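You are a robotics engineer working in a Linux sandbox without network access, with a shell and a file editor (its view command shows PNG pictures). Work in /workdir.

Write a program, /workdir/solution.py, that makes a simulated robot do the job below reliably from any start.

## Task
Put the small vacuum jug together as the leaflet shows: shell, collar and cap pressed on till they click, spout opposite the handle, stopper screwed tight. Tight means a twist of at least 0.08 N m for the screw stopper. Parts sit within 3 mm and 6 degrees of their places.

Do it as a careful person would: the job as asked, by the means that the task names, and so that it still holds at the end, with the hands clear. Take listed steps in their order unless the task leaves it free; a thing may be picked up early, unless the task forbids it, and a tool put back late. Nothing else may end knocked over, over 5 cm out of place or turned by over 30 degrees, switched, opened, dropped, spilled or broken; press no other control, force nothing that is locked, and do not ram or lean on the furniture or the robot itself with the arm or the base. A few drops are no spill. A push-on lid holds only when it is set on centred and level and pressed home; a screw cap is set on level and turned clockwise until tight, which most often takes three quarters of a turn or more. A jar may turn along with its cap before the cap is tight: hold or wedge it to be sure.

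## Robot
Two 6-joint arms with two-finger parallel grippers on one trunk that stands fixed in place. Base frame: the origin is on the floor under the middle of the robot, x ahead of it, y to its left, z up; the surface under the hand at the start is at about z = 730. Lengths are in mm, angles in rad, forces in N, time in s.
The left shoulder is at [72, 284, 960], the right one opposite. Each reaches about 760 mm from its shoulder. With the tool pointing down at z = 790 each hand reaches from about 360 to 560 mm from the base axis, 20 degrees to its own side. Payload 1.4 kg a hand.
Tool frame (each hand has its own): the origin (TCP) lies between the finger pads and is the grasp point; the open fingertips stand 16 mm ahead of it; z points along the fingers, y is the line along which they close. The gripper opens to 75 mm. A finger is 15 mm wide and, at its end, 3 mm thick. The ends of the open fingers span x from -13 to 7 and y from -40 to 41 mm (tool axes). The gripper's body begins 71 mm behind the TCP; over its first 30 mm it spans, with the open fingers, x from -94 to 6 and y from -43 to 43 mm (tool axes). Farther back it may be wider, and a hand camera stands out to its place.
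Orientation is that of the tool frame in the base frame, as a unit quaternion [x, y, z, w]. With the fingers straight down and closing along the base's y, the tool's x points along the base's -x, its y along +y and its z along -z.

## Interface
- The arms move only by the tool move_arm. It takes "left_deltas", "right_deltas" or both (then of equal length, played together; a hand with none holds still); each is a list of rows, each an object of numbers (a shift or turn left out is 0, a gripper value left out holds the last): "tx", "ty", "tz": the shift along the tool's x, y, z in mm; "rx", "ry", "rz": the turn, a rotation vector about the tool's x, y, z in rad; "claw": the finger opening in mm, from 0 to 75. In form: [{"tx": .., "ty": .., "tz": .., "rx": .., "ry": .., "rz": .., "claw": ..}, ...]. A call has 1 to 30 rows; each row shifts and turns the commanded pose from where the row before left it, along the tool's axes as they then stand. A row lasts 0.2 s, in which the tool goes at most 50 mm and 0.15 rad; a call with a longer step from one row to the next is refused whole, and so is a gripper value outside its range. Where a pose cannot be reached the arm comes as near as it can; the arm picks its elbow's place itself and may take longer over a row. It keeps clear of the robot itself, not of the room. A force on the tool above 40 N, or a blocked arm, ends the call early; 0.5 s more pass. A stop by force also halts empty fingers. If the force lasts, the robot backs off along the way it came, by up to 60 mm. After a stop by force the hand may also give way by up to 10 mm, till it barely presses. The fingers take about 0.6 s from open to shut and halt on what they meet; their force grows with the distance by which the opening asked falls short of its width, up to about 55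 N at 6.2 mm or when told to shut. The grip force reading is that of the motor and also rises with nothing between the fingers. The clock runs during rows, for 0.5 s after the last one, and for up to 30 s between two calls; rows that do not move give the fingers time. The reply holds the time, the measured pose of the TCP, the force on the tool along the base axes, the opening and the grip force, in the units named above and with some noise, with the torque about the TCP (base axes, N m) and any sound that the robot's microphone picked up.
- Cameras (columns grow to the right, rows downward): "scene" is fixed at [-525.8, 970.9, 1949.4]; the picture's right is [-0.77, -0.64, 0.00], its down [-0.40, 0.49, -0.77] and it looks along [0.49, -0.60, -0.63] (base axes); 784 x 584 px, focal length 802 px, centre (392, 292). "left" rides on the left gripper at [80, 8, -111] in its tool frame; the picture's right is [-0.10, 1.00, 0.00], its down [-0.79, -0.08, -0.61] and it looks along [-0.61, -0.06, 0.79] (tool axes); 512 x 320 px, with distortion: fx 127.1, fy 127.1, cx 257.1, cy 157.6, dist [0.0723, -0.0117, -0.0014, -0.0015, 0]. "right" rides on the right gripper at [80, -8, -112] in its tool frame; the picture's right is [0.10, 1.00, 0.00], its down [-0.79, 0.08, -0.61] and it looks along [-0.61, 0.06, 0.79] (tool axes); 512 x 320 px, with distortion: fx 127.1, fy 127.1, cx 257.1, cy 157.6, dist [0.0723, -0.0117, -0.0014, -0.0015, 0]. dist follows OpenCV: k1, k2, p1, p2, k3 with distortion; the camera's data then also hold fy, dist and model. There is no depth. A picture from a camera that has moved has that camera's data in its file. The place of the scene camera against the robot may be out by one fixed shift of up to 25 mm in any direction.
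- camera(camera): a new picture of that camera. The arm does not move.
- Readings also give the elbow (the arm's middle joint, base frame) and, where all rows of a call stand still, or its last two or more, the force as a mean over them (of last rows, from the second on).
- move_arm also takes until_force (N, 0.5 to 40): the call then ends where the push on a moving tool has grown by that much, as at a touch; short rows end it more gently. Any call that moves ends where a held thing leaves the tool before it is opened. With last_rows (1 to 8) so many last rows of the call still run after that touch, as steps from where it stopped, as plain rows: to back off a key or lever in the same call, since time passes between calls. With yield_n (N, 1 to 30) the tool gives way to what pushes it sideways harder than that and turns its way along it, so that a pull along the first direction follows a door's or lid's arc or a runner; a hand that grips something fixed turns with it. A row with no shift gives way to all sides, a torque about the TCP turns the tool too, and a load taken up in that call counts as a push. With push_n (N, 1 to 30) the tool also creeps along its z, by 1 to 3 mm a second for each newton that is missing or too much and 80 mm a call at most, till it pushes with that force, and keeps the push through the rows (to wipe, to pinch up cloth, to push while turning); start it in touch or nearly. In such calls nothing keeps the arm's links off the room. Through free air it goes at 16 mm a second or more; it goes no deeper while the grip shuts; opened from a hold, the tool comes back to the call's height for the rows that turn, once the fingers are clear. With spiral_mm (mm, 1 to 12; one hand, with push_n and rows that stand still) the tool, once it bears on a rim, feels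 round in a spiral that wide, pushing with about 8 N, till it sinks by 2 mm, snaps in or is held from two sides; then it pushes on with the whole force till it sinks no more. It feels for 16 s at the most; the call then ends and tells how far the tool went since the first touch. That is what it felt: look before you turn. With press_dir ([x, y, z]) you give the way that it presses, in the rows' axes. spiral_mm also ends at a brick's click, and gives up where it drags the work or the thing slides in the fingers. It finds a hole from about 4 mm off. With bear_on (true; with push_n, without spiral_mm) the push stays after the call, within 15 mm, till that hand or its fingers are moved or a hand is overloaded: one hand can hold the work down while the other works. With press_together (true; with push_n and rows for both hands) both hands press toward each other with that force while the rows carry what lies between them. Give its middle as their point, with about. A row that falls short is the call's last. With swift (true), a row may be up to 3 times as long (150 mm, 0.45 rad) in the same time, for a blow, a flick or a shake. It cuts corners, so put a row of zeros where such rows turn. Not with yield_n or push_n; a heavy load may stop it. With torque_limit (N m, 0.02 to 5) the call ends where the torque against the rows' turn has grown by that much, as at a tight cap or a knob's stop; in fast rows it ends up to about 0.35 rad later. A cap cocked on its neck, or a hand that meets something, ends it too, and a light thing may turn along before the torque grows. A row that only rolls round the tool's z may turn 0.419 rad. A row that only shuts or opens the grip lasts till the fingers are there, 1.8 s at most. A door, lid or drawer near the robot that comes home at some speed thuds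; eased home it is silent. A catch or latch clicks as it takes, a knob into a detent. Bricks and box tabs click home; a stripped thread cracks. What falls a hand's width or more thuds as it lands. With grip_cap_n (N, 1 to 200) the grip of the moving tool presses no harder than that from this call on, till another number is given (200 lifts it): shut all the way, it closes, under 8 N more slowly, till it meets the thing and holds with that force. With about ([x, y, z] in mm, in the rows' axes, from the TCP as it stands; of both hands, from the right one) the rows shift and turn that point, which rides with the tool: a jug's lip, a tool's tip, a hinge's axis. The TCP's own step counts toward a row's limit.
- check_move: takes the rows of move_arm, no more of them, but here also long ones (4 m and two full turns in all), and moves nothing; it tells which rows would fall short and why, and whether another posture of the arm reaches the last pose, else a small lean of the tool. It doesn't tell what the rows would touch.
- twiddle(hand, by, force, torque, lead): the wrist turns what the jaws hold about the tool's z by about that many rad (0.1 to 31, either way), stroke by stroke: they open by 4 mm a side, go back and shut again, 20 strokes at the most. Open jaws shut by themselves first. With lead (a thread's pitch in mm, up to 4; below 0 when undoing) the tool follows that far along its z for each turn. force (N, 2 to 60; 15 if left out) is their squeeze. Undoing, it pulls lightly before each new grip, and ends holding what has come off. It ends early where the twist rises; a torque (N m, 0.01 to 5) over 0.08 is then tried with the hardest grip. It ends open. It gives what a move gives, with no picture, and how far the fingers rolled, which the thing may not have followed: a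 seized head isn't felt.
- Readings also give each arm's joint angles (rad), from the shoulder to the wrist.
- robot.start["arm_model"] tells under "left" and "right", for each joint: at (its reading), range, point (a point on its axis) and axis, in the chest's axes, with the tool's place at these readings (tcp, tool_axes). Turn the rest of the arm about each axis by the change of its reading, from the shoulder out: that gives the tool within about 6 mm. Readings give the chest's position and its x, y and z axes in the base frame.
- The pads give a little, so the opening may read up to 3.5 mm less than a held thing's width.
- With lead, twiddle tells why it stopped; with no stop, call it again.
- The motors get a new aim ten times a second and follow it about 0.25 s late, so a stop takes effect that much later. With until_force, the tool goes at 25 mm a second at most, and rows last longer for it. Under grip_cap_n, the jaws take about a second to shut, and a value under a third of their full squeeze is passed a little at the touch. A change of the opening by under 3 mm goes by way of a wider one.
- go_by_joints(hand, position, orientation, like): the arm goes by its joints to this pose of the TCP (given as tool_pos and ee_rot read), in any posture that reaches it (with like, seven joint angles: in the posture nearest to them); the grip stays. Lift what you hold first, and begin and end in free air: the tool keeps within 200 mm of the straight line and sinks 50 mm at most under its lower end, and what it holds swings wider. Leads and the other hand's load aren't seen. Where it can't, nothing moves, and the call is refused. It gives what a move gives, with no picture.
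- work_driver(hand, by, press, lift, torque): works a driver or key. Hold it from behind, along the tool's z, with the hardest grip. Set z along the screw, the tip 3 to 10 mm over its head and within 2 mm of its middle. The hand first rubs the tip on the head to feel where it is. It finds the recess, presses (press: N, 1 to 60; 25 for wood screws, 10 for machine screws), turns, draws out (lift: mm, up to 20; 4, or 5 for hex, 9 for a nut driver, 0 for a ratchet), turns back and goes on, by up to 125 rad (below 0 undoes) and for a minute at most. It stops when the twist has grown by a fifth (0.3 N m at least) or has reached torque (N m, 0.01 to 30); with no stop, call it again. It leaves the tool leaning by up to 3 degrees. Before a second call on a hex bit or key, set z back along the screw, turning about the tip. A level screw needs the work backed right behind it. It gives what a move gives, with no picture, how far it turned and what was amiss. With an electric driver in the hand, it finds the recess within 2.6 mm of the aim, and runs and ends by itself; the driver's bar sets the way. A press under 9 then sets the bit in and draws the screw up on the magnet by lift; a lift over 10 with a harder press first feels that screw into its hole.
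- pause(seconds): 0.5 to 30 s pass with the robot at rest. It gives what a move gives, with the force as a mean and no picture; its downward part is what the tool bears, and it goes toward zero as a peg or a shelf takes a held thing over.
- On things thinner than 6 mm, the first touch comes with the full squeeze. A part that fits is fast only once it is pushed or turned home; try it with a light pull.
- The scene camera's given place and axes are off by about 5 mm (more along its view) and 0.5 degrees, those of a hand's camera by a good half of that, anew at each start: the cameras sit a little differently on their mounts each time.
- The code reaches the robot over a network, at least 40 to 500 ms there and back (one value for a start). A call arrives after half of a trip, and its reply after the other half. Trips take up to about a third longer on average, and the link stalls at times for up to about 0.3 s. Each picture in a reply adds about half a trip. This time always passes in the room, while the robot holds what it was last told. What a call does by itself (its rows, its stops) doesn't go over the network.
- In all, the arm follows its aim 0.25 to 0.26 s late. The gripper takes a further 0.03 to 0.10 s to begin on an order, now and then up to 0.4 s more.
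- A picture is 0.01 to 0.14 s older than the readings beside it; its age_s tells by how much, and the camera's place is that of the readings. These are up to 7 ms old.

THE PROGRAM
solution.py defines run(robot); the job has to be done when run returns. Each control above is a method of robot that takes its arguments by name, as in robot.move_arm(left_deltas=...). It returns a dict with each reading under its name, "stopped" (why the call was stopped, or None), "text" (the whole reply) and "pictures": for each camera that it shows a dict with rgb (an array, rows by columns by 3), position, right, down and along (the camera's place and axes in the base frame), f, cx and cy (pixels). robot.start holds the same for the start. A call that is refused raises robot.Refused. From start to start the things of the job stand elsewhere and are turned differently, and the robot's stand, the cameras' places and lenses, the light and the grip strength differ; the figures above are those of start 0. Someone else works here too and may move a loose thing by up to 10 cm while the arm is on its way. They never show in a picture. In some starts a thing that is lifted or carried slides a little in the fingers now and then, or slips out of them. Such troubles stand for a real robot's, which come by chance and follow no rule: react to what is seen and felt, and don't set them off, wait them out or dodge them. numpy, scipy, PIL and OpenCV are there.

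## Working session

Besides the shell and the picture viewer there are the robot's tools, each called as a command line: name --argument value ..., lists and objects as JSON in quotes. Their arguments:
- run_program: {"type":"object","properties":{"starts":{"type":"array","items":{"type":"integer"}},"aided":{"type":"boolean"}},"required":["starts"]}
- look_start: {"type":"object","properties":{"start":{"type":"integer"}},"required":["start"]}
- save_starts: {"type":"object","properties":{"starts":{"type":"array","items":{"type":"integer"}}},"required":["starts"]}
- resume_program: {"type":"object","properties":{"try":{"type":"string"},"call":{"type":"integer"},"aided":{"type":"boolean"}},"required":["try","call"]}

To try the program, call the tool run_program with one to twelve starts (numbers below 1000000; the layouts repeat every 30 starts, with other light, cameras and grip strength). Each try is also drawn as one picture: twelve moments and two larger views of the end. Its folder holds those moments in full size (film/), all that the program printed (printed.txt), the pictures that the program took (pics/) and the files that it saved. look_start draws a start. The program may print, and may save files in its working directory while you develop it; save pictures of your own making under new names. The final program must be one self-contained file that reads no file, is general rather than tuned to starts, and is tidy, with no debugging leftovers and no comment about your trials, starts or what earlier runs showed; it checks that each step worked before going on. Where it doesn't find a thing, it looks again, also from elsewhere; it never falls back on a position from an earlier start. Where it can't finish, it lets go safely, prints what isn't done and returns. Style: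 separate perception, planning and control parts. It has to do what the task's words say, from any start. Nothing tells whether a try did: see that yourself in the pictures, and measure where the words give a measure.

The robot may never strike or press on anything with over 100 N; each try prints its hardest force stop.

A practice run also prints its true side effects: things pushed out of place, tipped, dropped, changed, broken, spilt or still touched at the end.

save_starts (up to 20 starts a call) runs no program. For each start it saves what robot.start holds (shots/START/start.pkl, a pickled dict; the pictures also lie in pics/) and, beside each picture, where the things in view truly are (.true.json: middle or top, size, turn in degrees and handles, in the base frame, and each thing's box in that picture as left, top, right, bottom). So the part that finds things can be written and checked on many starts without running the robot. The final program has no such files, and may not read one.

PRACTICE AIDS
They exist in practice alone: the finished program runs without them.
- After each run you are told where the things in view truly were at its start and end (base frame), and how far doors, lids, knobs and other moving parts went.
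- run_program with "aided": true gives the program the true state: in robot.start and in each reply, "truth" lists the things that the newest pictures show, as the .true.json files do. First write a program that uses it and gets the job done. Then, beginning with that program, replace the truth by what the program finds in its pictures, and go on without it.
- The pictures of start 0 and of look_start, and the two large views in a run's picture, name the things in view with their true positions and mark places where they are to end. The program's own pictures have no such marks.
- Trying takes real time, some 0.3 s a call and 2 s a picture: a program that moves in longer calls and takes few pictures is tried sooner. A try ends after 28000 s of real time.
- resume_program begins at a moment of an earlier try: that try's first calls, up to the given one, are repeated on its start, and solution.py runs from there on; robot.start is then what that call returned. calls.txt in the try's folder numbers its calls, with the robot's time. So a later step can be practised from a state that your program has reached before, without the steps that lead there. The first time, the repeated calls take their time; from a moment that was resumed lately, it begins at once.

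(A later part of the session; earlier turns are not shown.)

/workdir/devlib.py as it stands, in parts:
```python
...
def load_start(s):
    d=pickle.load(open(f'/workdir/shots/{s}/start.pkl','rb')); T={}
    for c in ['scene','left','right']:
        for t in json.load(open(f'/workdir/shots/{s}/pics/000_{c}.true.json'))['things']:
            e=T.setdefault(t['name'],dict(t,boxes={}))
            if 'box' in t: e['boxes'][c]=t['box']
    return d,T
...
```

```bash
cd /workdir; cat src/b_world.py; cat devlib.py; cat geo.py
```

```text
# ======================================================================================
# Perception
# ======================================================================================

class Picture:
    """One camera picture with its lens, and the pose that the robot gave for it."""

    def __init__(self, camera, data):
        self.camera, self.rgb = camera, np.asarray(data["rgb"])
        self.given = Pose(data["position"], nearest_rotation(np.array([data["right"], data["down"], data["along"]]).T))
        self.focal = np.array([data["f"], data.get("fy", data["f"])], float)
        self.centre = np.array([data["cx"], data["cy"]], float)
        self.dist = np.array(data.get("dist", np.zeros(5)), float)
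        self.size = np.array(self.rgb.shape[1::-1])
        self.smooth = cv2.GaussianBlur(self.rgb.astype(np.float32), (0, 0), 0.6)
        self.joints, self.gaps = {}, {}

    def project(self, local):
        """Pixels of points given in the camera's frame."""
        depth = np.maximum(local[..., 2], 1e-3)
        x, y = local[..., 0] / depth, local[..., 1] / depth
        k1, k2, p1, p2, k3 = self.dist
        r2 = np.minimum(x * x + y * y, 5.0)
        gain = 1 + r2 * (k1 + r2 * (k2 + r2 * k3))
        return np.stack([x * gain + 2 * p1 * x * y + p2 * (r2 + 2 * x * x),
                         y * gain + p1 * (r2 + 2 * y * y) + 2 * p2 * x * y], -1) * self.focal + self.centre

    def shows(self, local, border=4):
        pixels = self.project(local)
        return (((pixels >= border) & (pixels < self.size - 1 - border)).all(-1)
                & (local[..., 2] > 0.47 * np.linalg.norm(local, axis=-1)))

    def colours(self, pixels):
        return cv2.remap(self.smooth, pixels.astype(np.float32), None, cv2.INTER_CUBIC,
                         borderMode=cv2.BORDER_REPLICATE)


class Joints:
    """An arm's joint readings, with the side of its play on which each gear lies."""

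    def __init__(self, q, before=None):
        self.q = q
        self.play = np.zeros(6) if before is None else np.clip(before.play + (q - before.q) / (0.25 * DEG), -1, 1)


class World:
    """Kalman filter over the errors of the arms and cameras and the poses of the parts.

    A part's pose is held relative to its parent: the table (None), a hand or another part.
    Every frame is returned with the 6 x n matrix that maps the state's errors to its twist.
    """

    ARM_ERRORS = {  # name: (means, standard deviations)
        "zero": (0, np.array([1, 2, 2.5, 4, 3, 3]) * DEG),
        "sag": (np.array([0, 0.04, 0.03, 0.5, 0.55, 0]) * DEG, np.array([0, 0.05, 0.15, 0.3, 0.25, 0]) * DEG),
        "play": (np.array([-0.11, -0.04, -0.02, -0.04, -0.09, -0.06]) * DEG, np.full(6, 0.04 * DEG)),
        "stray": (0, np.array([0.05, 0.05, 0.07, 0.1, 0.1, 0.1]) * DEG),
        "stand": (0, np.array([18, 18, 12, 1.5 * DEG, 1.5 * DEG, 0.1 * DEG])),
        "mount": (0, np.array([3, 2, 3, 0.3 * DEG, 0.3 * DEG, 0.3 * DEG])),
    }
    SCENE_ERROR = np.array([14, 14, 14, 0.5 * DEG, 0.5 * DEG, 0.5 * DEG])

    def __init__(self, start):
        names = [(h, k) for h in HANDS for k in self.ARM_ERRORS] + ["scene"] + list(SHAPES)
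        self.slot = {name: slice(6 * i, 6 * i + 6) for i, name in enumerate(names)}
        self.x, spread = np.zeros(6 * len(names)), np.zeros(6 * len(names))
        for hand, (kind, (mean, deviation)) in itertools.product(HANDS, self.ARM_ERRORS.items()):
            self.x[self.slot[hand, kind]], spread[self.slot[hand, kind]] = mean, deviation
        spread[self.slot["scene"]] = self.SCENE_ERROR
        self.P = np.diag(spread ** 2)
        self.kin = {h: Kinematics(start["arm_model"][h], np.array(start["chest position"])) for h in HANDS}
        self.mount = {h: self.kin[h].tool.inv() @ Picture(h, start["pictures"][h]).given for h in HANDS}
        self.joints = {h: Joints(self.kin[h].at) for h in HANDS}
        self.gaps = {h: start[h + "_finger_gap"] for h in HANDS}
        self.parent, self.base = {}, {}

    # ---- arms

    def note_tool(self, hand, read):
        """Takes in a reading of the tool's pose; the stray errors change as the joints turn."""
        q, before = self.kin[hand].inverse(read), self.joints[hand]
        if q is None:
            return
        self.joints[hand] = Joints(q, before)
        s = self.slot[hand, "stray"]
        kept = np.exp(-np.abs(q - before.q) / (15 * DEG) - 0.01)
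        self.x[s] *= kept
        self.P[s] *= kept[:, None]
        self.P[:, s] *= kept
        self.P[s, s] += np.diag((1 - kept ** 2) * self.ARM_ERRORS["stray"][1] ** 2)

    def weight_torques(self, hand, q):
        """Rough torques (N m) of the arm's own weight on its joints."""
        tool, points, axes = self.kin[hand].chain(q)
        centres = np.array([points[0], (points[1] + points[2]) / 2, (points[2] + points[3]) / 2,
                            points[4], points[5], tool.apply([-44, 0, -100])])
        weights = np.array([0, 15, 10, 4.5, 4, 7])
        moments = np.cumsum((centres * weights[:, None])[::-1], 0)[::-1] - points * np.cumsum(weights[::-1])[::-1, None]
        return (moments[:, 0] * axes[:, 1] - moments[:, 1] * axes[:, 0]) / 1000

    def joint_errors(self, hand, joints):
        factors = {"zero": np.ones(6), "sag": self.weight_torques(hand, joints.q), "play": joints.play, "stray": np.ones(6)}
        return sum(self.x[self.slot[hand, k]] * f for k, f in factors.items()), factors

    def stand(self, hand):
        error, base = self.x[self.slot[hand, "stand"]], self.kin[hand].base
        return Pose(base + error[:3], rot(error[3:])) @ Pose(-base)

    def true_chain(self, hand, joints):
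        tool, points, axes = self.kin[hand].chain(joints.q + self.joint_errors(hand, joints)[0])
        stand = self.stand(hand)
        return stand @ tool, stand.apply(points), axes @ stand.R.T

    def tool(self, hand, joints=None):
        return self.true_chain(hand, joints or self.joints[hand])[0]

    def reading_for(self, hand, tool):
        """The joint readings at which the tool truly has this pose, or None."""
        q = self.kin[hand].inverse(self.stand(hand).inv() @ tool)
        if q is None:
            return None
        joints = Joints(q - self.x[self.slot[hand, "zero"]])
        joints.play = self.joints[hand].play
        return q - self.joint_errors(hand, joints)[0]

    def arm_balls(self, hand, joints=None, gap=None):
        tool, points, _ = self.true_chain(hand, joints or self.joints[hand])
        return np.vstack([placed(tool, gripper_balls(self.gaps[hand] if gap is None else gap)), link_balls(points)])

    # ---- frames

    def frame(self, name, joints):
        """World pose and twist matrix of the table (None), a hand or a part."""
        G = np.zeros((6, len(self.x)))
        if name is None:
            return Pose(), G
        if name in HANDS:
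            tool, points, axes = self.true_chain(name, joints[name])
            twists = np.vstack([np.cross(axes, tool.p - points).T, axes.T])
            for kind, factor in self.joint_errors(name, joints[name])[1].items():
                G[:, self.slot[name, kind]] = twists * factor
            G[:, self.slot[name, "stand"]] = carry_twist(tool.p - points[0])
            return tool, G
        return self.child(*self.frame(self.parent[name], joints), self.base[name], self.slot[name])

    def child(self, parent, G, base, slot):
        error = self.x[slot]
        pose = parent @ Pose(base.p + error[:3], rot(error[3:]) @ base.R)
        G = carry_twist(pose.p - parent.p) @ G
        G[:, slot] += np.kron(np.eye(2), parent.R)
        return pose, G

    def camera_frame(self, picture):
        if picture.camera == "scene":
            return self.child(*self.frame(None, None), picture.given, self.slot["scene"])
        hand = picture.camera
        return self.child(*self.frame(hand, picture.joints), self.mount[hand], self.slot[hand, "mount"])

    def stamp(self, picture):
        """Notes in a new picture how the arms stand."""
        if picture.camera in HANDS:
            self.note_tool(picture.camera, picture.given @ self.mount[picture.camera].inv())
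        picture.joints, picture.gaps = dict(self.joints), dict(self.gaps)
        return picture

    # ---- parts

    def pose(self, name):
        return self.frame(name, self.joints)[0]

    def relative(self, name, other):
        return self.pose(other).inv() @ self.pose(name)

    def root(self, name):
        """The hand that carries the part, or None if it rests on the table or on what does."""
        while name in self.parent:
            name = self.parent[name]
        return name

    def put(self, name, parent, pose, spread):
        """Starts a part's estimate anew, at a world pose; the spread is in the parent's axes."""
        base = self.pose(parent).inv() @ pose
        s = self.slot[name]
        self.parent[name], self.base[name] = parent, base
        self.x[s], self.P[s], self.P[:, s] = 0, 0, 0
        self.P[s, s] = np.diag(np.square(spread))

    def put_on_table(self, name, xy, yaw, spread):
        self.put(name, None, standing(xy, yaw), [spread, spread, 0.2, 0.1 * DEG, 0.1 * DEG, 8 * DEG])

    def loosen(self, name, spread):
        s = self.slot[name]
        self.P[s, s] += np.diag(np.square(spread))

    def forget(self, name):
        self.parent.pop(name, None)

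    def update(self, evidence, rounds=4):
        """Iterated filter step. evidence(round) gives, at the present state, information and pull."""
        prior, eye = self.x.copy(), np.eye(len(self.x))
        for turn in range(rounds):
            information, pull = evidence(turn)
            gain = np.linalg.solve(eye + self.P @ information, self.P)
            self.x = prior + gain @ (pull + information @ (self.x - prior))
        self.P = (gain + gain.T) / 2


def carry_twist(shift):
    """Moves the reference point of a twist (shift, turn) by `shift`."""
    matrix = np.eye(6)
    matrix[:3, 3:] = -skew(shift)
    return matrix

import numpy as np, pickle, cv2, json
from scipy.spatial.transform import Rotation as Rot
def sheet(ims,cols,path,scale=1.0):
    ims=[cv2.resize(i,None,fx=scale,fy=scale,interpolation=cv2.INTER_CUBIC if scale>1 else cv2.INTER_AREA) if scale!=1 else i for i in ims]
    h=max(i.shape[0] for i in ims); w=max(i.shape[1] for i in ims)
    rows=(len(ims)+cols-1)//cols
    W=np.zeros((rows*h,cols*w,3),np.uint8)
    for k,i in enumerate(ims): W[(k//cols)*h:(k//cols)*h+i.shape[0],(k%cols)*w:(k%cols)*w+i.shape[1]]=i if i.ndim==3 else i[...,None]
    cv2.imwrite(path,W[...,::-1])
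def load_start(s):
    d=pickle.load(open(f'/workdir/shots/{s}/start.pkl','rb')); T={}
    for c in ['scene','left','right']:
        for t in json.load(open(f'/workdir/shots/{s}/pics/000_{c}.true.json'))['things']:
            e=T.setdefault(t['name'],dict(t,boxes={}))
            if 'box' in t: e['boxes'][c]=t['box']
    return d,T
def rect_view(pic,target,half,n=300):
    """virtual upright camera looking at target; half = half width in mm at the target"""
    C=np.array(pic['position'],float); a=np.array(target,float)-C; D=np.linalg.norm(a); a/=D
    r=np.cross(a,[0,0,1.]); r/=np.linalg.norm(r); dn=np.cross(a,r)
    g=(np.arange(n)-(n-1)/2)*2*half/n
    P=np.array(target)+g[None,:,None]*r+g[:,None,None]*dn
    Rm=np.array([pic['right'],pic['down'],pic['along']]); q=(P-C)@Rm.T
    x=q[...,0]/q[...,2]; y=q[...,1]/q[...,2]
    if 'dist' in pic:
        k1,k2,p1,p2,k3=pic['dist']; r2=x*x+y*y; f=1+k1*r2+k2*r2*r2
        x,y=x*f+2*p1*x*y+p2*(r2+2*x*x), y*f+p1*(r2+2*y*y)+2*p2*x*y
    im=cv2.remap(pic['rgb'],(x*pic['f']+pic['cx']).astype('f4'),(y*pic['f']+pic['cy']).astype('f4'),cv2.INTER_CUBIC)
    return im,np.degrees(np.arcsin(-a[2])),D
import numpy as np, cv2
from scipy.spatial.transform import Rotation as Rot
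from scipy.optimize import least_squares
class Cam:
    def __init__(s,pic):
        s.C=np.array(pic['position'],float)
        R=np.array([pic['right'],pic['down'],pic['along']],float); u,_,v=np.linalg.svd(R); s.R=u@v
        s.f=pic['f']; s.c=np.array([pic['cx'],pic['cy']]); s.dist=np.array(pic.get('dist',np.zeros(5)),float)
        s.rgb=pic['rgb']; s.img=cv2.GaussianBlur(s.rgb.astype('f4'),(0,0),0.5)
    def proj_c(s,q):
        z=np.maximum(q[...,2],1e-3); x=q[...,0]/z; y=q[...,1]/z
        k1,k2,p1,p2,_=s.dist; r2=np.minimum(x*x+y*y,5.2); g=1+k1*r2+k2*r2*r2
        return np.stack([x*g+2*p1*x*y+p2*(r2+2*x*x),y*g+p1*(r2+2*y*y)+2*p2*x*y],-1)*s.f+s.c
    def proj(s,P,C=None,R=None):
        return s.proj_c((P-(s.C if C is None else C))@(s.R if R is None else R).T)
    def sample(s,uv):
        return cv2.remap(s.img,uv[...,0].astype('f4'),uv[...,1].astype('f4'),cv2.INTER_CUBIC,borderMode=cv2.BORDER_REPLICATE)
# closed profiles counter-clockwise in (r,z); third value: 1 = crease to be used
PROF={
 'foot':[(0,0,0),(53,0,1),(54,1,0),(54,11,1),(49,12,0),(48.5,22,1),(46,23,1),(46,12,0),(31,12,0),(31,19,1),(28,19,1),(28,12,0),(0,12,0)],
 'buffer':[(20.5,0,1),(27,0,1),(27,16,1),(20.5,16,1)],
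 'seal':[(22,0,1),(25.5,0,1),(25.5,10,1),(17,10,1),(17,6,1),(22,6,0)],
 'stopper':[(0,0,0),(21,0,1),(21,8,0),(27,8,1),(27,27,1),(0,27,0)],
 'cap':[(0,0,0),(30,0,1),(30,10.5,1),(20,15,1),(0,15,0)],
 'collar':[(27,0,0),(29.5,0,1),(29.5,41,1),(22.5,41,1),(22.5,29,0),(17.5,29,1),(17.5,20,0),(27,20,0)],
 'infuser':[(0,0,0),(15.5,0,1),(15.5,54,0),(20.5,54,1),(20.5,56,1),(16,56,0),(16,80,1),(13.5,80,1),(13.5,2,0),(0,2,0)],
 'liner':[(0,0,0),(19,0,1),(19,10,0),(32,13,0),(40,22,1),(40,90,1),(21,118,1),(21,150,1),(17.5,150,1),(17.5,100,0),(0,100,0)],
 'shell':[(50.5,0,0),(53.5,0,1),(48,96,1),(28,130,0),(29.5,133,1),(26,134,0),(26,148,1),(22.5,148,1),(22.5,130,1),(45,96,0)],
}
NAMES={'jug foot':'foot','buffer ring':'buffer','sealing ring':'seal','screw stopper':'stopper','steel cap':'cap','pouring collar':'collar','tea infuser':'infuser','silvered liner':'liner','steel shell':'shell'}
def truth_pos(t):
    n=NAMES[t['name']]; p=np.array(t['centre'],float); p[2]=t['foot_top_z'][0]
    a=np.radians(t['yaw']); d=np.array([np.cos(a),np.sin(a),0])
    if n=='shell': p+=22*d
    if n=='collar': p-=8.5*d
    return p
class Solid:
    def __init__(s,prof):
        s.P=np.array(prof,float); s.H=s.P[:,1].max(); s.Rm=s.P[:,0].max()
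        g=np.zeros((int(s.H*4)+9,int(s.Rm*4)+9),'u1')
        cv2.fillPoly(g,[np.round((s.P[:,:2]*4+[0,4])*16).astype('i4')],1,shift=4)
        s.occ=cv2.erode(g,np.ones((3,3),'u1'))>0
    def hidden(s,X,c):
        d=c-X; d/=np.linalg.norm(d,axis=1)[:,None]
        t=np.r_[np.arange(1,20,1.),np.arange(20,2*s.Rm+s.H*.5,2.)]
        Q=X[:,None]+t[None,:,None]*d[:,None]
        i=np.clip(np.round(Q[...,2]*4+4).astype(int),0,s.occ.shape[0]-1); j=np.minimum(np.round(np.hypot(Q[...,0],Q[...,1])*4).astype(int),s.occ.shape[1]-1)
        return s.occ[i,j].any(1)
    def edges(s,c,step):
        X=[];T=[];I=[];O=[]; P=s.P; n=len(P); rho=np.hypot(c[0],c[1]); pc=np.arctan2(c[1],c[0])
        D=np.roll(P[:,:2],-1,0)-P[:,:2]; N=np.stack([D[:,1],-D[:,0]],1); N/=np.linalg.norm(N,axis=1)[:,None]
        for k,(r,z,e) in enumerate(P):
            if e:
                a=pc+np.linspace(0,2*np.pi,max(12,int(2*np.pi*r/step)),endpoint=False)
                X.append(np.stack([r*np.cos(a),r*np.sin(a),z+0*a],1)); T.append(np.stack([-np.sin(a),np.cos(a),0*a],1)); I.append(k+0*a)
                f=[N[j,0]*(rho*np.cos(a-pc)-r)+N[j,1]*(c[2]-z)>0 for j in (k-1,k)]
                O.append(f[0]!=f[1])
            L=np.linalg.norm(D[k])
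            if N[k,0]>0.2 and L>5:
                q=(N[k,0]*r+N[k,1]*(z-c[2]))/(N[k,0]*rho+1e-9)
                if abs(q)<1:
                    m=max(1,int(L/step)); u=(np.arange(m)+.5)/m
                    for a in (pc+np.arccos(q),pc-np.arccos(q)):
                        rr=r+u*D[k,0]
                        X.append(np.stack([rr*np.cos(a),rr*np.sin(a),z+u*D[k,1]],1)); T.append(np.tile([D[k,0]*np.cos(a)/L,D[k,0]*np.sin(a)/L,D[k,1]/L],(m,1))); I.append(100+k+0*u); O.append(u>0)
        X=np.concatenate(X);T=np.concatenate(T);I=np.concatenate(I).astype(int);O=np.concatenate(O)
        v=~s.hidden(X,c)
        return X[v],T[v],I[v],O[v]
SOL={k:Solid(v) for k,v in PROF.items()}
def draw(cam,objs,scale=3,C=None,R=None):
    im=cv2.resize(cam.rgb,None,fx=scale,fy=scale,interpolation=cv2.INTER_CUBIC)
    for n,p in objs.items():
        X,T,I,O=SOL[n].edges((cam.C if C is None else C)-p,3)
        for (u,v),o in zip((cam.proj(X+p,C,R)+.5)*scale-.5,O):
            if abs(u)<1e4 and abs(v)<1e4: cv2.circle(im,(int(round(u)),int(round(v))),1 if o else 0,(0,255,0) if o else (0,255,255),-1)
    return im
def hand_mask(h):
    # rough, open gripper
    m=np.zeros((320,512),'u1')
    pl=np.array([(220,139),(227,141),(227,218),(255,216),(255,198),(290,197),(287,134),(294,134),(318,163),(368,205),(342,235),(340,262),(316,280),(316,320),(208,320),(210,280),(184,255),(180,232),(154,205),(200,170)])
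    if h=='right': pl=np.array([(219,134),(227,134),(223,198),(258,201),(258,220),(286,220),(287,140),(296,140),(315,172),(358,206),(334,235),(330,262),(302,282),(304,320),(196,320),(196,280),(168,258),(168,235),(141,205),(195,165)])
    cv2.fillPoly(m,[pl],1); return cv2.dilate(m,np.ones((7,7),'u1'))>0
def measure(cam,uv,nrm,rng):
    t=np.arange(-rng-1,rng+1.01,.5)
    S=cam.sample(uv[:,None]+t[None,:,None]*nrm[:,None])
    G=np.linalg.norm(S[:,2:]-S[:,:-2],axis=2); t=t[1:-1]
    pk=(G[:,1:-1]>=G[:,2:])&(G[:,1:-1]>G[:,:-2])
    sc=np.where(pk,G[:,1:-1]*np.exp(-.5*(t[1:-1]/(rng*.8))**2),0); k=sc.argmax(1)+1; i=np.arange(len(k))
    a,b,c=G[i,k-1],G[i,k],G[i,k+1]
    return t[k]+.25*(a-c)/np.minimum(a-2*b+c,-1e-6), np.where(sc.max(1)>0,b,0)
def fit_cam(cam,objs,C,R,mask=None,rngs=(4,3,2,1.5,1.5),ret=False):
    for rng in rngs:
        A=[]
        for n,p in objs.items():
            D=np.linalg.norm(C-p); X,T,I,O=SOL[n].edges(C-p,max(2,1.5*D/cam.f)); X=X+p
            uv=cam.proj(X,C,R); tg=cam.proj(X+T*.1,C,R)-uv; tg/=np.linalg.norm(tg,axis=1)[:,None]+1e-9; nr=np.stack([-tg[:,1],tg[:,0]],1)
            q=(X-C)@R.T
            ok=(uv>4).all(1)&(uv[:,0]<cam.rgb.shape[1]-5)&(uv[:,1]<cam.rgb.shape[0]-5)&(q[:,2]>0)&((q[:,0]**2+q[:,1]**2)<4*q[:,2]**2)&O
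            if mask is not None: ok[ok]&=~mask[uv[ok,1].astype(int),uv[ok,0].astype(int)]
            for m,pm in objs.items():
                if m!=n and ok.any():
                    d=C-X; t=np.clip(((pm-X)[:,:2]*d[:,:2]).sum(1)/(d[:,:2]**2).sum(1),0,1); Q=X+t[:,None]*d-pm
                    ok&=~((np.hypot(Q[:,0],Q[:,1])<SOL[m].Rm+3)&(Q[:,2]<SOL[m].H+25))
            if ok.sum()<5: continue
            d,g=measure(cam,uv[ok],nr[ok],rng)
            A.append((X[ok],uv[ok]+d[:,None]*nr[ok],nr[ok],np.clip(g/25,0,1)*(g>6),np.full(ok.sum(),list(PROF).index(n)),I[ok]))
        X,U,N,W,K,I=[np.concatenate(a) for a in zip(*A)]
        def res(x): return ((cam.proj(X,C+x[:3],R@Rot.from_rotvec(-x[3:]).as_matrix())-U)*N).sum(1)*W
        o=least_squares(res,np.zeros(6),loss='cauchy',f_scale=rng/4,x_scale=[1,1,1,.005,.005,.005])
        C=C+o.x[:3]; R=R@Rot.from_rotvec(-o.x[3:]).as_matrix()
    if ret: return C,R,(X,U,N,W,K,I)
    return C,R,np.sqrt(np.median(o.fun[W>.5]**2)),int((W>.5).sum())
def init_from_boxes(cam,things):
    objs={NAMES[t['name']]:(truth_pos(t),np.array(t['box'],float)) for t in things if t['name'] in NAMES and 'box' in t and t['tilt']==0}
    H,W=cam.rgb.shape[:2]
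    pts={n:SOL[n].edges(cam.C-p,4)[0]+p for n,(p,b) in objs.items() if b[0]>1 and b[1]>1 and b[2]<W-2 and b[3]<H-2 and n!='shell'}
    def res(x):
        r=[x[:3]/10,x[3:]/.1]
        for n,X in pts.items():
            uv=cam.proj(X,cam.C+x[:3],cam.R@Rot.from_rotvec(-x[3:]).as_matrix()); r.append(np.r_[uv.min(0),uv.max(0)]-objs[n][1])
        return np.concatenate(r)
    o=least_squares(res,np.zeros(6),loss='cauchy',x_scale=[1,1,1,.005,.005,.005])
    return cam.C+o.x[:3],cam.R@Rot.from_rotvec(-o.x[3:]).as_matrix()
def class_maps(cam):
    I=cv2.GaussianBlur(cam.rgb.astype('f4'),(0,0),1.0)+4; L=np.log(I)
    a=L[...,0]-L[...,1]; b=L[...,1]-L[...,2]; v=L.mean(2)
    s=(a>0.08)&(a<0.45)&(b>0.25)&(v>3.7); 
    a0,b0,v0=[np.median(x[s]) for x in (a,b,v)]
    neutral=np.clip((a0+b0-(a+b)-.15)/.2,0,1)
    return dict(black=neutral*np.clip((v0-v)/.3,0,1),white=neutral*np.clip((v-v0+.1)/.3,0,1),red=np.clip((a-a0-.2)/.2,0,1),metal=neutral)
def coarse(cam,objs,pivot,mask):
    M=class_maps(cam); pts=[]
    for n,k,r,z,ro in [('foot','black',42,20,62),('stopper','black',18,27,36),('collar','black',24,41,40),('buffer','red',24,16,34),('seal','white',21,10,32),('cap','metal',20,14,37),('infuser','black',8,80,22),('liner','black',11,150,26)]:
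        if n not in objs: continue
        a=np.linspace(0,6.283,16,endpoint=False); u=np.stack([np.cos(a),np.sin(a),0*a],1)
        pts.append((k,objs[n]+r*u+[0,0,z],objs[n]+ro*u+[0,0,z*.7]))
    def score(rv,dt):
        Q=Rot.from_rotvec(rv).as_matrix()  # n,3,3
        s=0
        for k,A,B in pts:
            for P,w in ((A,1),(B,-.6)):
                q=(np.einsum('nji,npj->npi',Q,(P-pivot)[None]-dt[:,None])+pivot-cam.C)@cam.R.T
                uv=np.round(cam.proj_c(q)).astype(int); ok=(uv>=0).all(-1)&(uv[...,0]<512)&(uv[...,1]<320)
                u,v=np.clip(uv[...,0],0,511),np.clip(uv[...,1],0,319)
                s=s+w*(M[k][v,u]*ok*~mask[v,u]).mean(1)
        return s
    rng=np.random.default_rng(0); m=np.zeros(6); sd=np.r_[[.06]*3,[6]*3]
    for it in range(6):
        x=m+sd*rng.standard_normal((3000 if it==0 else 800,6)); s=score(x[:,:3],x[:,3:]); e=x[np.argsort(-s)[:25]]; m=e.mean(0); sd=e.std(0)*1.2
    Q=Rot.from_rotvec(m[:3]).as_matrix()
    return pivot+m[3:]+Q@(cam.C-pivot),cam.R@Q.T
class Kin:
    J=[0,1,3,4,5,6]
    def __init__(s,m,chest=(0,0,960.)):
        s.at=np.array(m['at'])[s.J]; s.pt=np.array(m['point'])[s.J]+chest; a=np.array(m['axis'])[s.J]; s.ax=a/np.linalg.norm(a,axis=1)[:,None]
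        s.tcp=np.array(m['tcp'])+chest; u,_,v=np.linalg.svd(np.array(m['tool_axes']).T); s.R0=u@v; s.lim=np.array(m['range'])[s.J]
    def fk(s,q,full=False):
        R=np.eye(3);t=np.zeros(3);P=[];A=[]
        Q=Rot.from_rotvec(s.ax*(q-s.at)[:,None]).as_matrix()
        for i in range(6):
            P.append(R@s.pt[i]+t);A.append(R@s.ax[i])
            t=t+R@(s.pt[i]-Q[i]@s.pt[i]); R=R@Q[i]
        if full: return R@s.tcp+t,R@s.R0,np.array(P),np.array(A)
        return R@s.tcp+t,R@s.R0
    def prep(s):
        s.ref=np.array([0,0,np.pi/2,np.pi/2,np.pi/2,0]); p,R,P,A=s.fk(s.ref,True)
        W=P[5]+A[5]*((P[4]-P[5])@A[5]); s.w=R.T@(W-p); s.Rref=R; s.base=P[0]
        s.sg=np.round([A[0,2],A[1,1],A[2,1],A[3,1],A[4,0],A[5,2]]); c=lambda v:complex(v[2],v[0])
        s.L=[c(P[1]-P[0]),c(P[2]-P[1]),c(P[3]-P[2]),c(W-P[3])]; s.dbg=(A,R)
        return s
    def ik(s,p,R):
        W=p+R@s.w-s.base; a1=np.arctan2(W[1],W[0])
        ph,d5,d6=Rot.from_matrix(Rot.from_euler('z',-a1).as_matrix()@R@s.Rref.T).as_euler('YXZ')
        t=complex(W[2],np.hypot(W[0],W[1]))-s.L[0]-s.L[3]*np.exp(1j*ph); a,b,d=abs(s.L[1]),abs(s.L[2]),abs(t)
        if d>=a+b or d<=abs(a-b): return None
        u=np.angle(t)-np.arccos((a*a+d*d-b*b)/(2*a*d)); e2=u-np.angle(s.L[1]); e3=np.angle((t-a*np.exp(1j*u))/s.L[2])
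        return s.ref+s.sg*np.array([a1,e2,e3-e2,ph-e3,d5,d6])
```

View /workdir/start0/pics/000_scene.png

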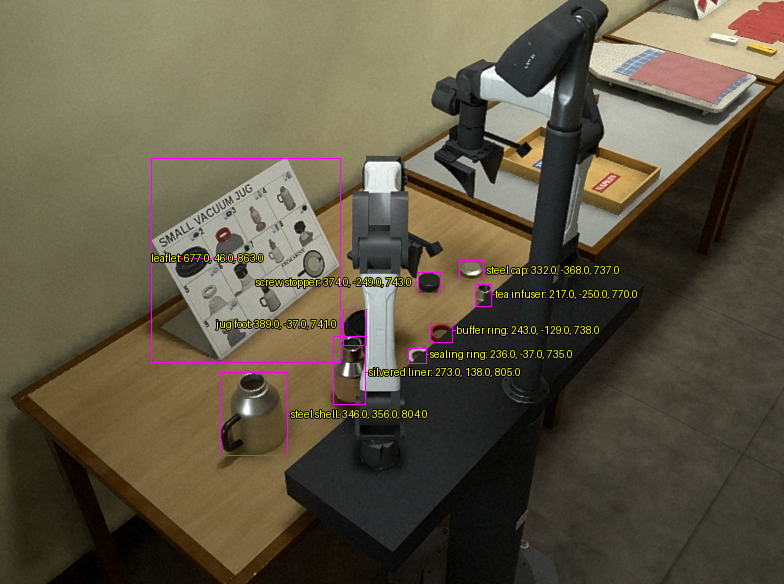

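```bash
cd /workdir; cat solution.py; ls v pics runs/006_start25 runs/008_start25; python -c "
from devlib import *
d,T=load_start(0)
for k,v in T.items(): print(k,{a:b for a,b in v.items() if a!='boxes'})
print(d.keys()); print(d['arm_model']['left'])
"
```

```text
import sys; sys.path.insert(0,'/workdir')
import numpy as np, pickle, time, os
from geo import Kin
from scipy.spatial.transform import Rotation as Rot
np.set_printoptions(suppress=True,linewidth=200,precision=2)
LOG=[]
def pose(r,h): return np.array(r[h+'_tool_pos']), Rot.from_quat(r[h+'_ee_rot']).as_matrix()
DOWN=Rot.from_quat([0,1,0,0])
def run(robot):
    s=robot.start; h='right'; K=Kin(s['arm_model'][h]).prep(); cmd=list(pose(s,h)); f=open('out.txt','w')
    def play(qs,tag,**kw):
        rows=[]
        for q in qs:
            p,R=K.fk(q); t=cmd[1].T@(p-cmd[0]); r=Rot.from_matrix(cmd[1].T@R).as_rotvec(); cmd[:]=p,R
            rows.append(dict(zip(('tx','ty','tz','rx','ry','rz'),map(float,np.r_[t,r]))))
        r=robot.move_arm(right_deltas=rows,**kw); qr=K.ik(*pose(r,h))
        print(tag,'cmd',np.degrees(qs[-1]-q0),'read',np.degrees(qr-q0),'F',r['right_ft_force'],r['time'],file=f); return qr
    q0=K.ik(np.array([400,-150,920.]),(Rot.from_euler('ZY',[24,-10],degrees=True)*DOWN).as_matrix())
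    qs=K.ik(*cmd); play([qs+(q0-qs)*u for u in np.linspace(.1,1,10)],'go')
    d=np.radians(np.array([1,-1,1,1,1,1.])); x=0
    for tgt,n in [(-2,3),(2,3),(-2,3),(2,3),(-2,10),(2,10),(-2,10),(2,10),(-2,25),(2,25),(-2,25),(2,25)]:
        play([q0+d*(x+(tgt-x)*u) for u in np.arange(1,n+1)/n],f'ramp{n}'); x=tgt
    for amp in (1.6,1.1):
      for tgt in (0,.3,0,-.3):
        play([q0+d*(tgt+amp*(1-k/12)*(-1)**(k//1)) for k in range(13)],'dither')
    for tgt in (0,.3,0,-.3):
        play([q0+d*(tgt+1.6*(1-k//2/7)*(-1)**(k//2)) for k in range(16)],'dither2')
    for k in range(2):
        q=q0+d*3*(k+1); p,R=K.fk(q)
        r=robot.go_by_joints(hand=h,position=p.tolist(),orientation=Rot.from_matrix(R).as_quat().tolist()); cmd[:]=p,R
        print('gbj',np.degrees(K.ik(*pose(r,h))-q0),r['time'],file=f)
        r=robot.camera(camera='right'); print(r['pictures']['right']['position'],file=f)
        r=robot.pause(seconds=2); print('pause',np.degrees(K.ik(*pose(r,h))-q0),file=f)
        r=robot.camera(camera='right'); print(r['pictures']['right']['position'],file=f)
        play([q+d*(1.6*(1-k//2/7)*(-1)**(k//2)) for k in range(16)],'dither2')
    f.close()
pics:

runs/006_start25:
calls.txt
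film
film.png
fit.pkl
info_left.pkl
info_right.pkl
log.pkl
pics
printed.txt
solution.py

runs/008_start25:
calls.txt
film
film.png
out.txt
pics
printed.txt
solution.py

v:
a.png
sc0.png
sc12.png
sc18.png
sc24.png
sc6.png
jug foot {'name': 'jug foot', 'centre': [389.0, -37.0, 741.0], 'size': [108.0, 108.0, 23.0], 'yaw': 40.0, 'tilt': 0, 'foot_top_z': [730.0, 753.0], 'box': [343, 309, 366, 345]}
buffer ring {'name': 'buffer ring', 'centre': [243.0, -129.0, 738.0], 'size': [54.0, 54.0, 16.0], 'yaw': 104.0, 'tilt': 0, 'foot_top_z': [730.0, 746.0], 'box': [430, 323, 452, 342]}
silvered liner {'name': 'silvered liner', 'centre': [273.0, 138.0, 805.0], 'size': [80.0, 80.0, 150.0], 'yaw': -15.0, 'tilt': 0, 'foot_top_z': [730.0, 880.0], 'box': [333, 336, 365, 404]}
sealing ring {'name': 'sealing ring', 'centre': [236.0, -37.0, 735.0], 'size': [51.0, 51.0, 10.0], 'yaw': -136.0, 'tilt': 0, 'foot_top_z': [730.0, 740.0], 'box': [408, 348, 426, 363]}
tea infuser {'name': 'tea infuser', 'centre': [217.0, -250.0, 770.0], 'size': [41.0, 41.0, 80.0], 'yaw': -115.0, 'tilt': 0, 'foot_top_z': [730.0, 810.0], 'box': [475, 284, 491, 306]}
steel shell {'name': 'steel shell', 'centre': [346.0, 356.0, 804.0], 'size': [151.0, 107.0, 148.0], 'yaw': -85.0, 'tilt': 0, 'foot_top_z': [730.0, 878.0], 'box': [220, 372, 287, 455]}
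pouring collar {'name': 'pouring collar', 'centre': [476.0, -299.0, 750.0], 'size': [76.0, 59.0, 41.0], 'yaw': -160.0, 'tilt': 0, 'foot_top_z': [730.0, 771.0]}
screw stopper {'name': 'screw stopper', 'centre': [374.0, -249.0, 743.0], 'size': [54.0, 54.0, 27.0], 'yaw': 11.0, 'tilt': 0, 'foot_top_z': [730.0, 757.0], 'box': [418, 272, 440, 293]}
steel cap {'name': 'steel cap', 'centre': [332.0, -368.0, 737.0], 'size': [60.0, 60.0, 15.0], 'yaw': 87.0, 'tilt': 0, 'foot_top_z': [730.0, 745.0], 'box': [459, 260, 483, 279]}
leaflet {'name': 'leaflet', 'centre': [677.0, 46.0, 863.0], 'size': [420.0, 193.0, 265.0], 'yaw': -86.0, 'tilt': 0, 'foot_top_z': [730.0, 995.0], 'box': [151, 158, 340, 362]}
dict_keys(['stopped', 'text', 'time', 'left_tool_pos', 'left_ee_rot', 'left_ft_force', 'left_ft_torque', 'left_finger_gap', 'left_grip_force', 'left_joint angles', 'left_elbow', 'right_tool_pos', 'right_ee_rot', 'right_ft_force', 'right_ft_torque', 'right_finger_gap', 'right_grip_force', 'right_joint angles', 'right_elbow', 'chest position', 'chest axes', 'pictures', 'arm_model'])
{'at': [0.89588, 0.52971, 0.0, 1.27531, 1.33186, 1.56277, 0.88], 'range': [[-2.58309, 3.01942], [-1.53589, 2.05949], [0.0, 0.0], [0.03491, 3.05433], [-1.53589, 1.53589], [0.03491, 3.10669], [-2.05949, 2.05949]], 'point': [[60.0, 300.0, -40.9], [72.5, 284.4, 0.0], [72.5, 284.4, 0.0], [155.8, 180.2, 227.8], [313.4, -16.7, 229.3], [338.4, -47.8, 155.5], [313.6, -17.3, 120.0]], 'axis': [[0.0, 0.0, -1.0], [0.7807, 0.6249, 0.0], [0.0, 0.0, 0.0], [0.7807, 0.6249, 0.0], [0.7807, 0.6249, 0.0], [0.6248, -0.7807, 0.0046], [0.0034, 0.0087, 1.0]], 'slides': [False, False, False, False, False, False, False], 'tcp': [269.1, -17.7, -10.8], 'tool_axes': [[-0.9999, 0.0159, 0.0033], [0.0158, 0.9998, -0.0087], [-0.0034, -0.0087, -1.0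]]}
```

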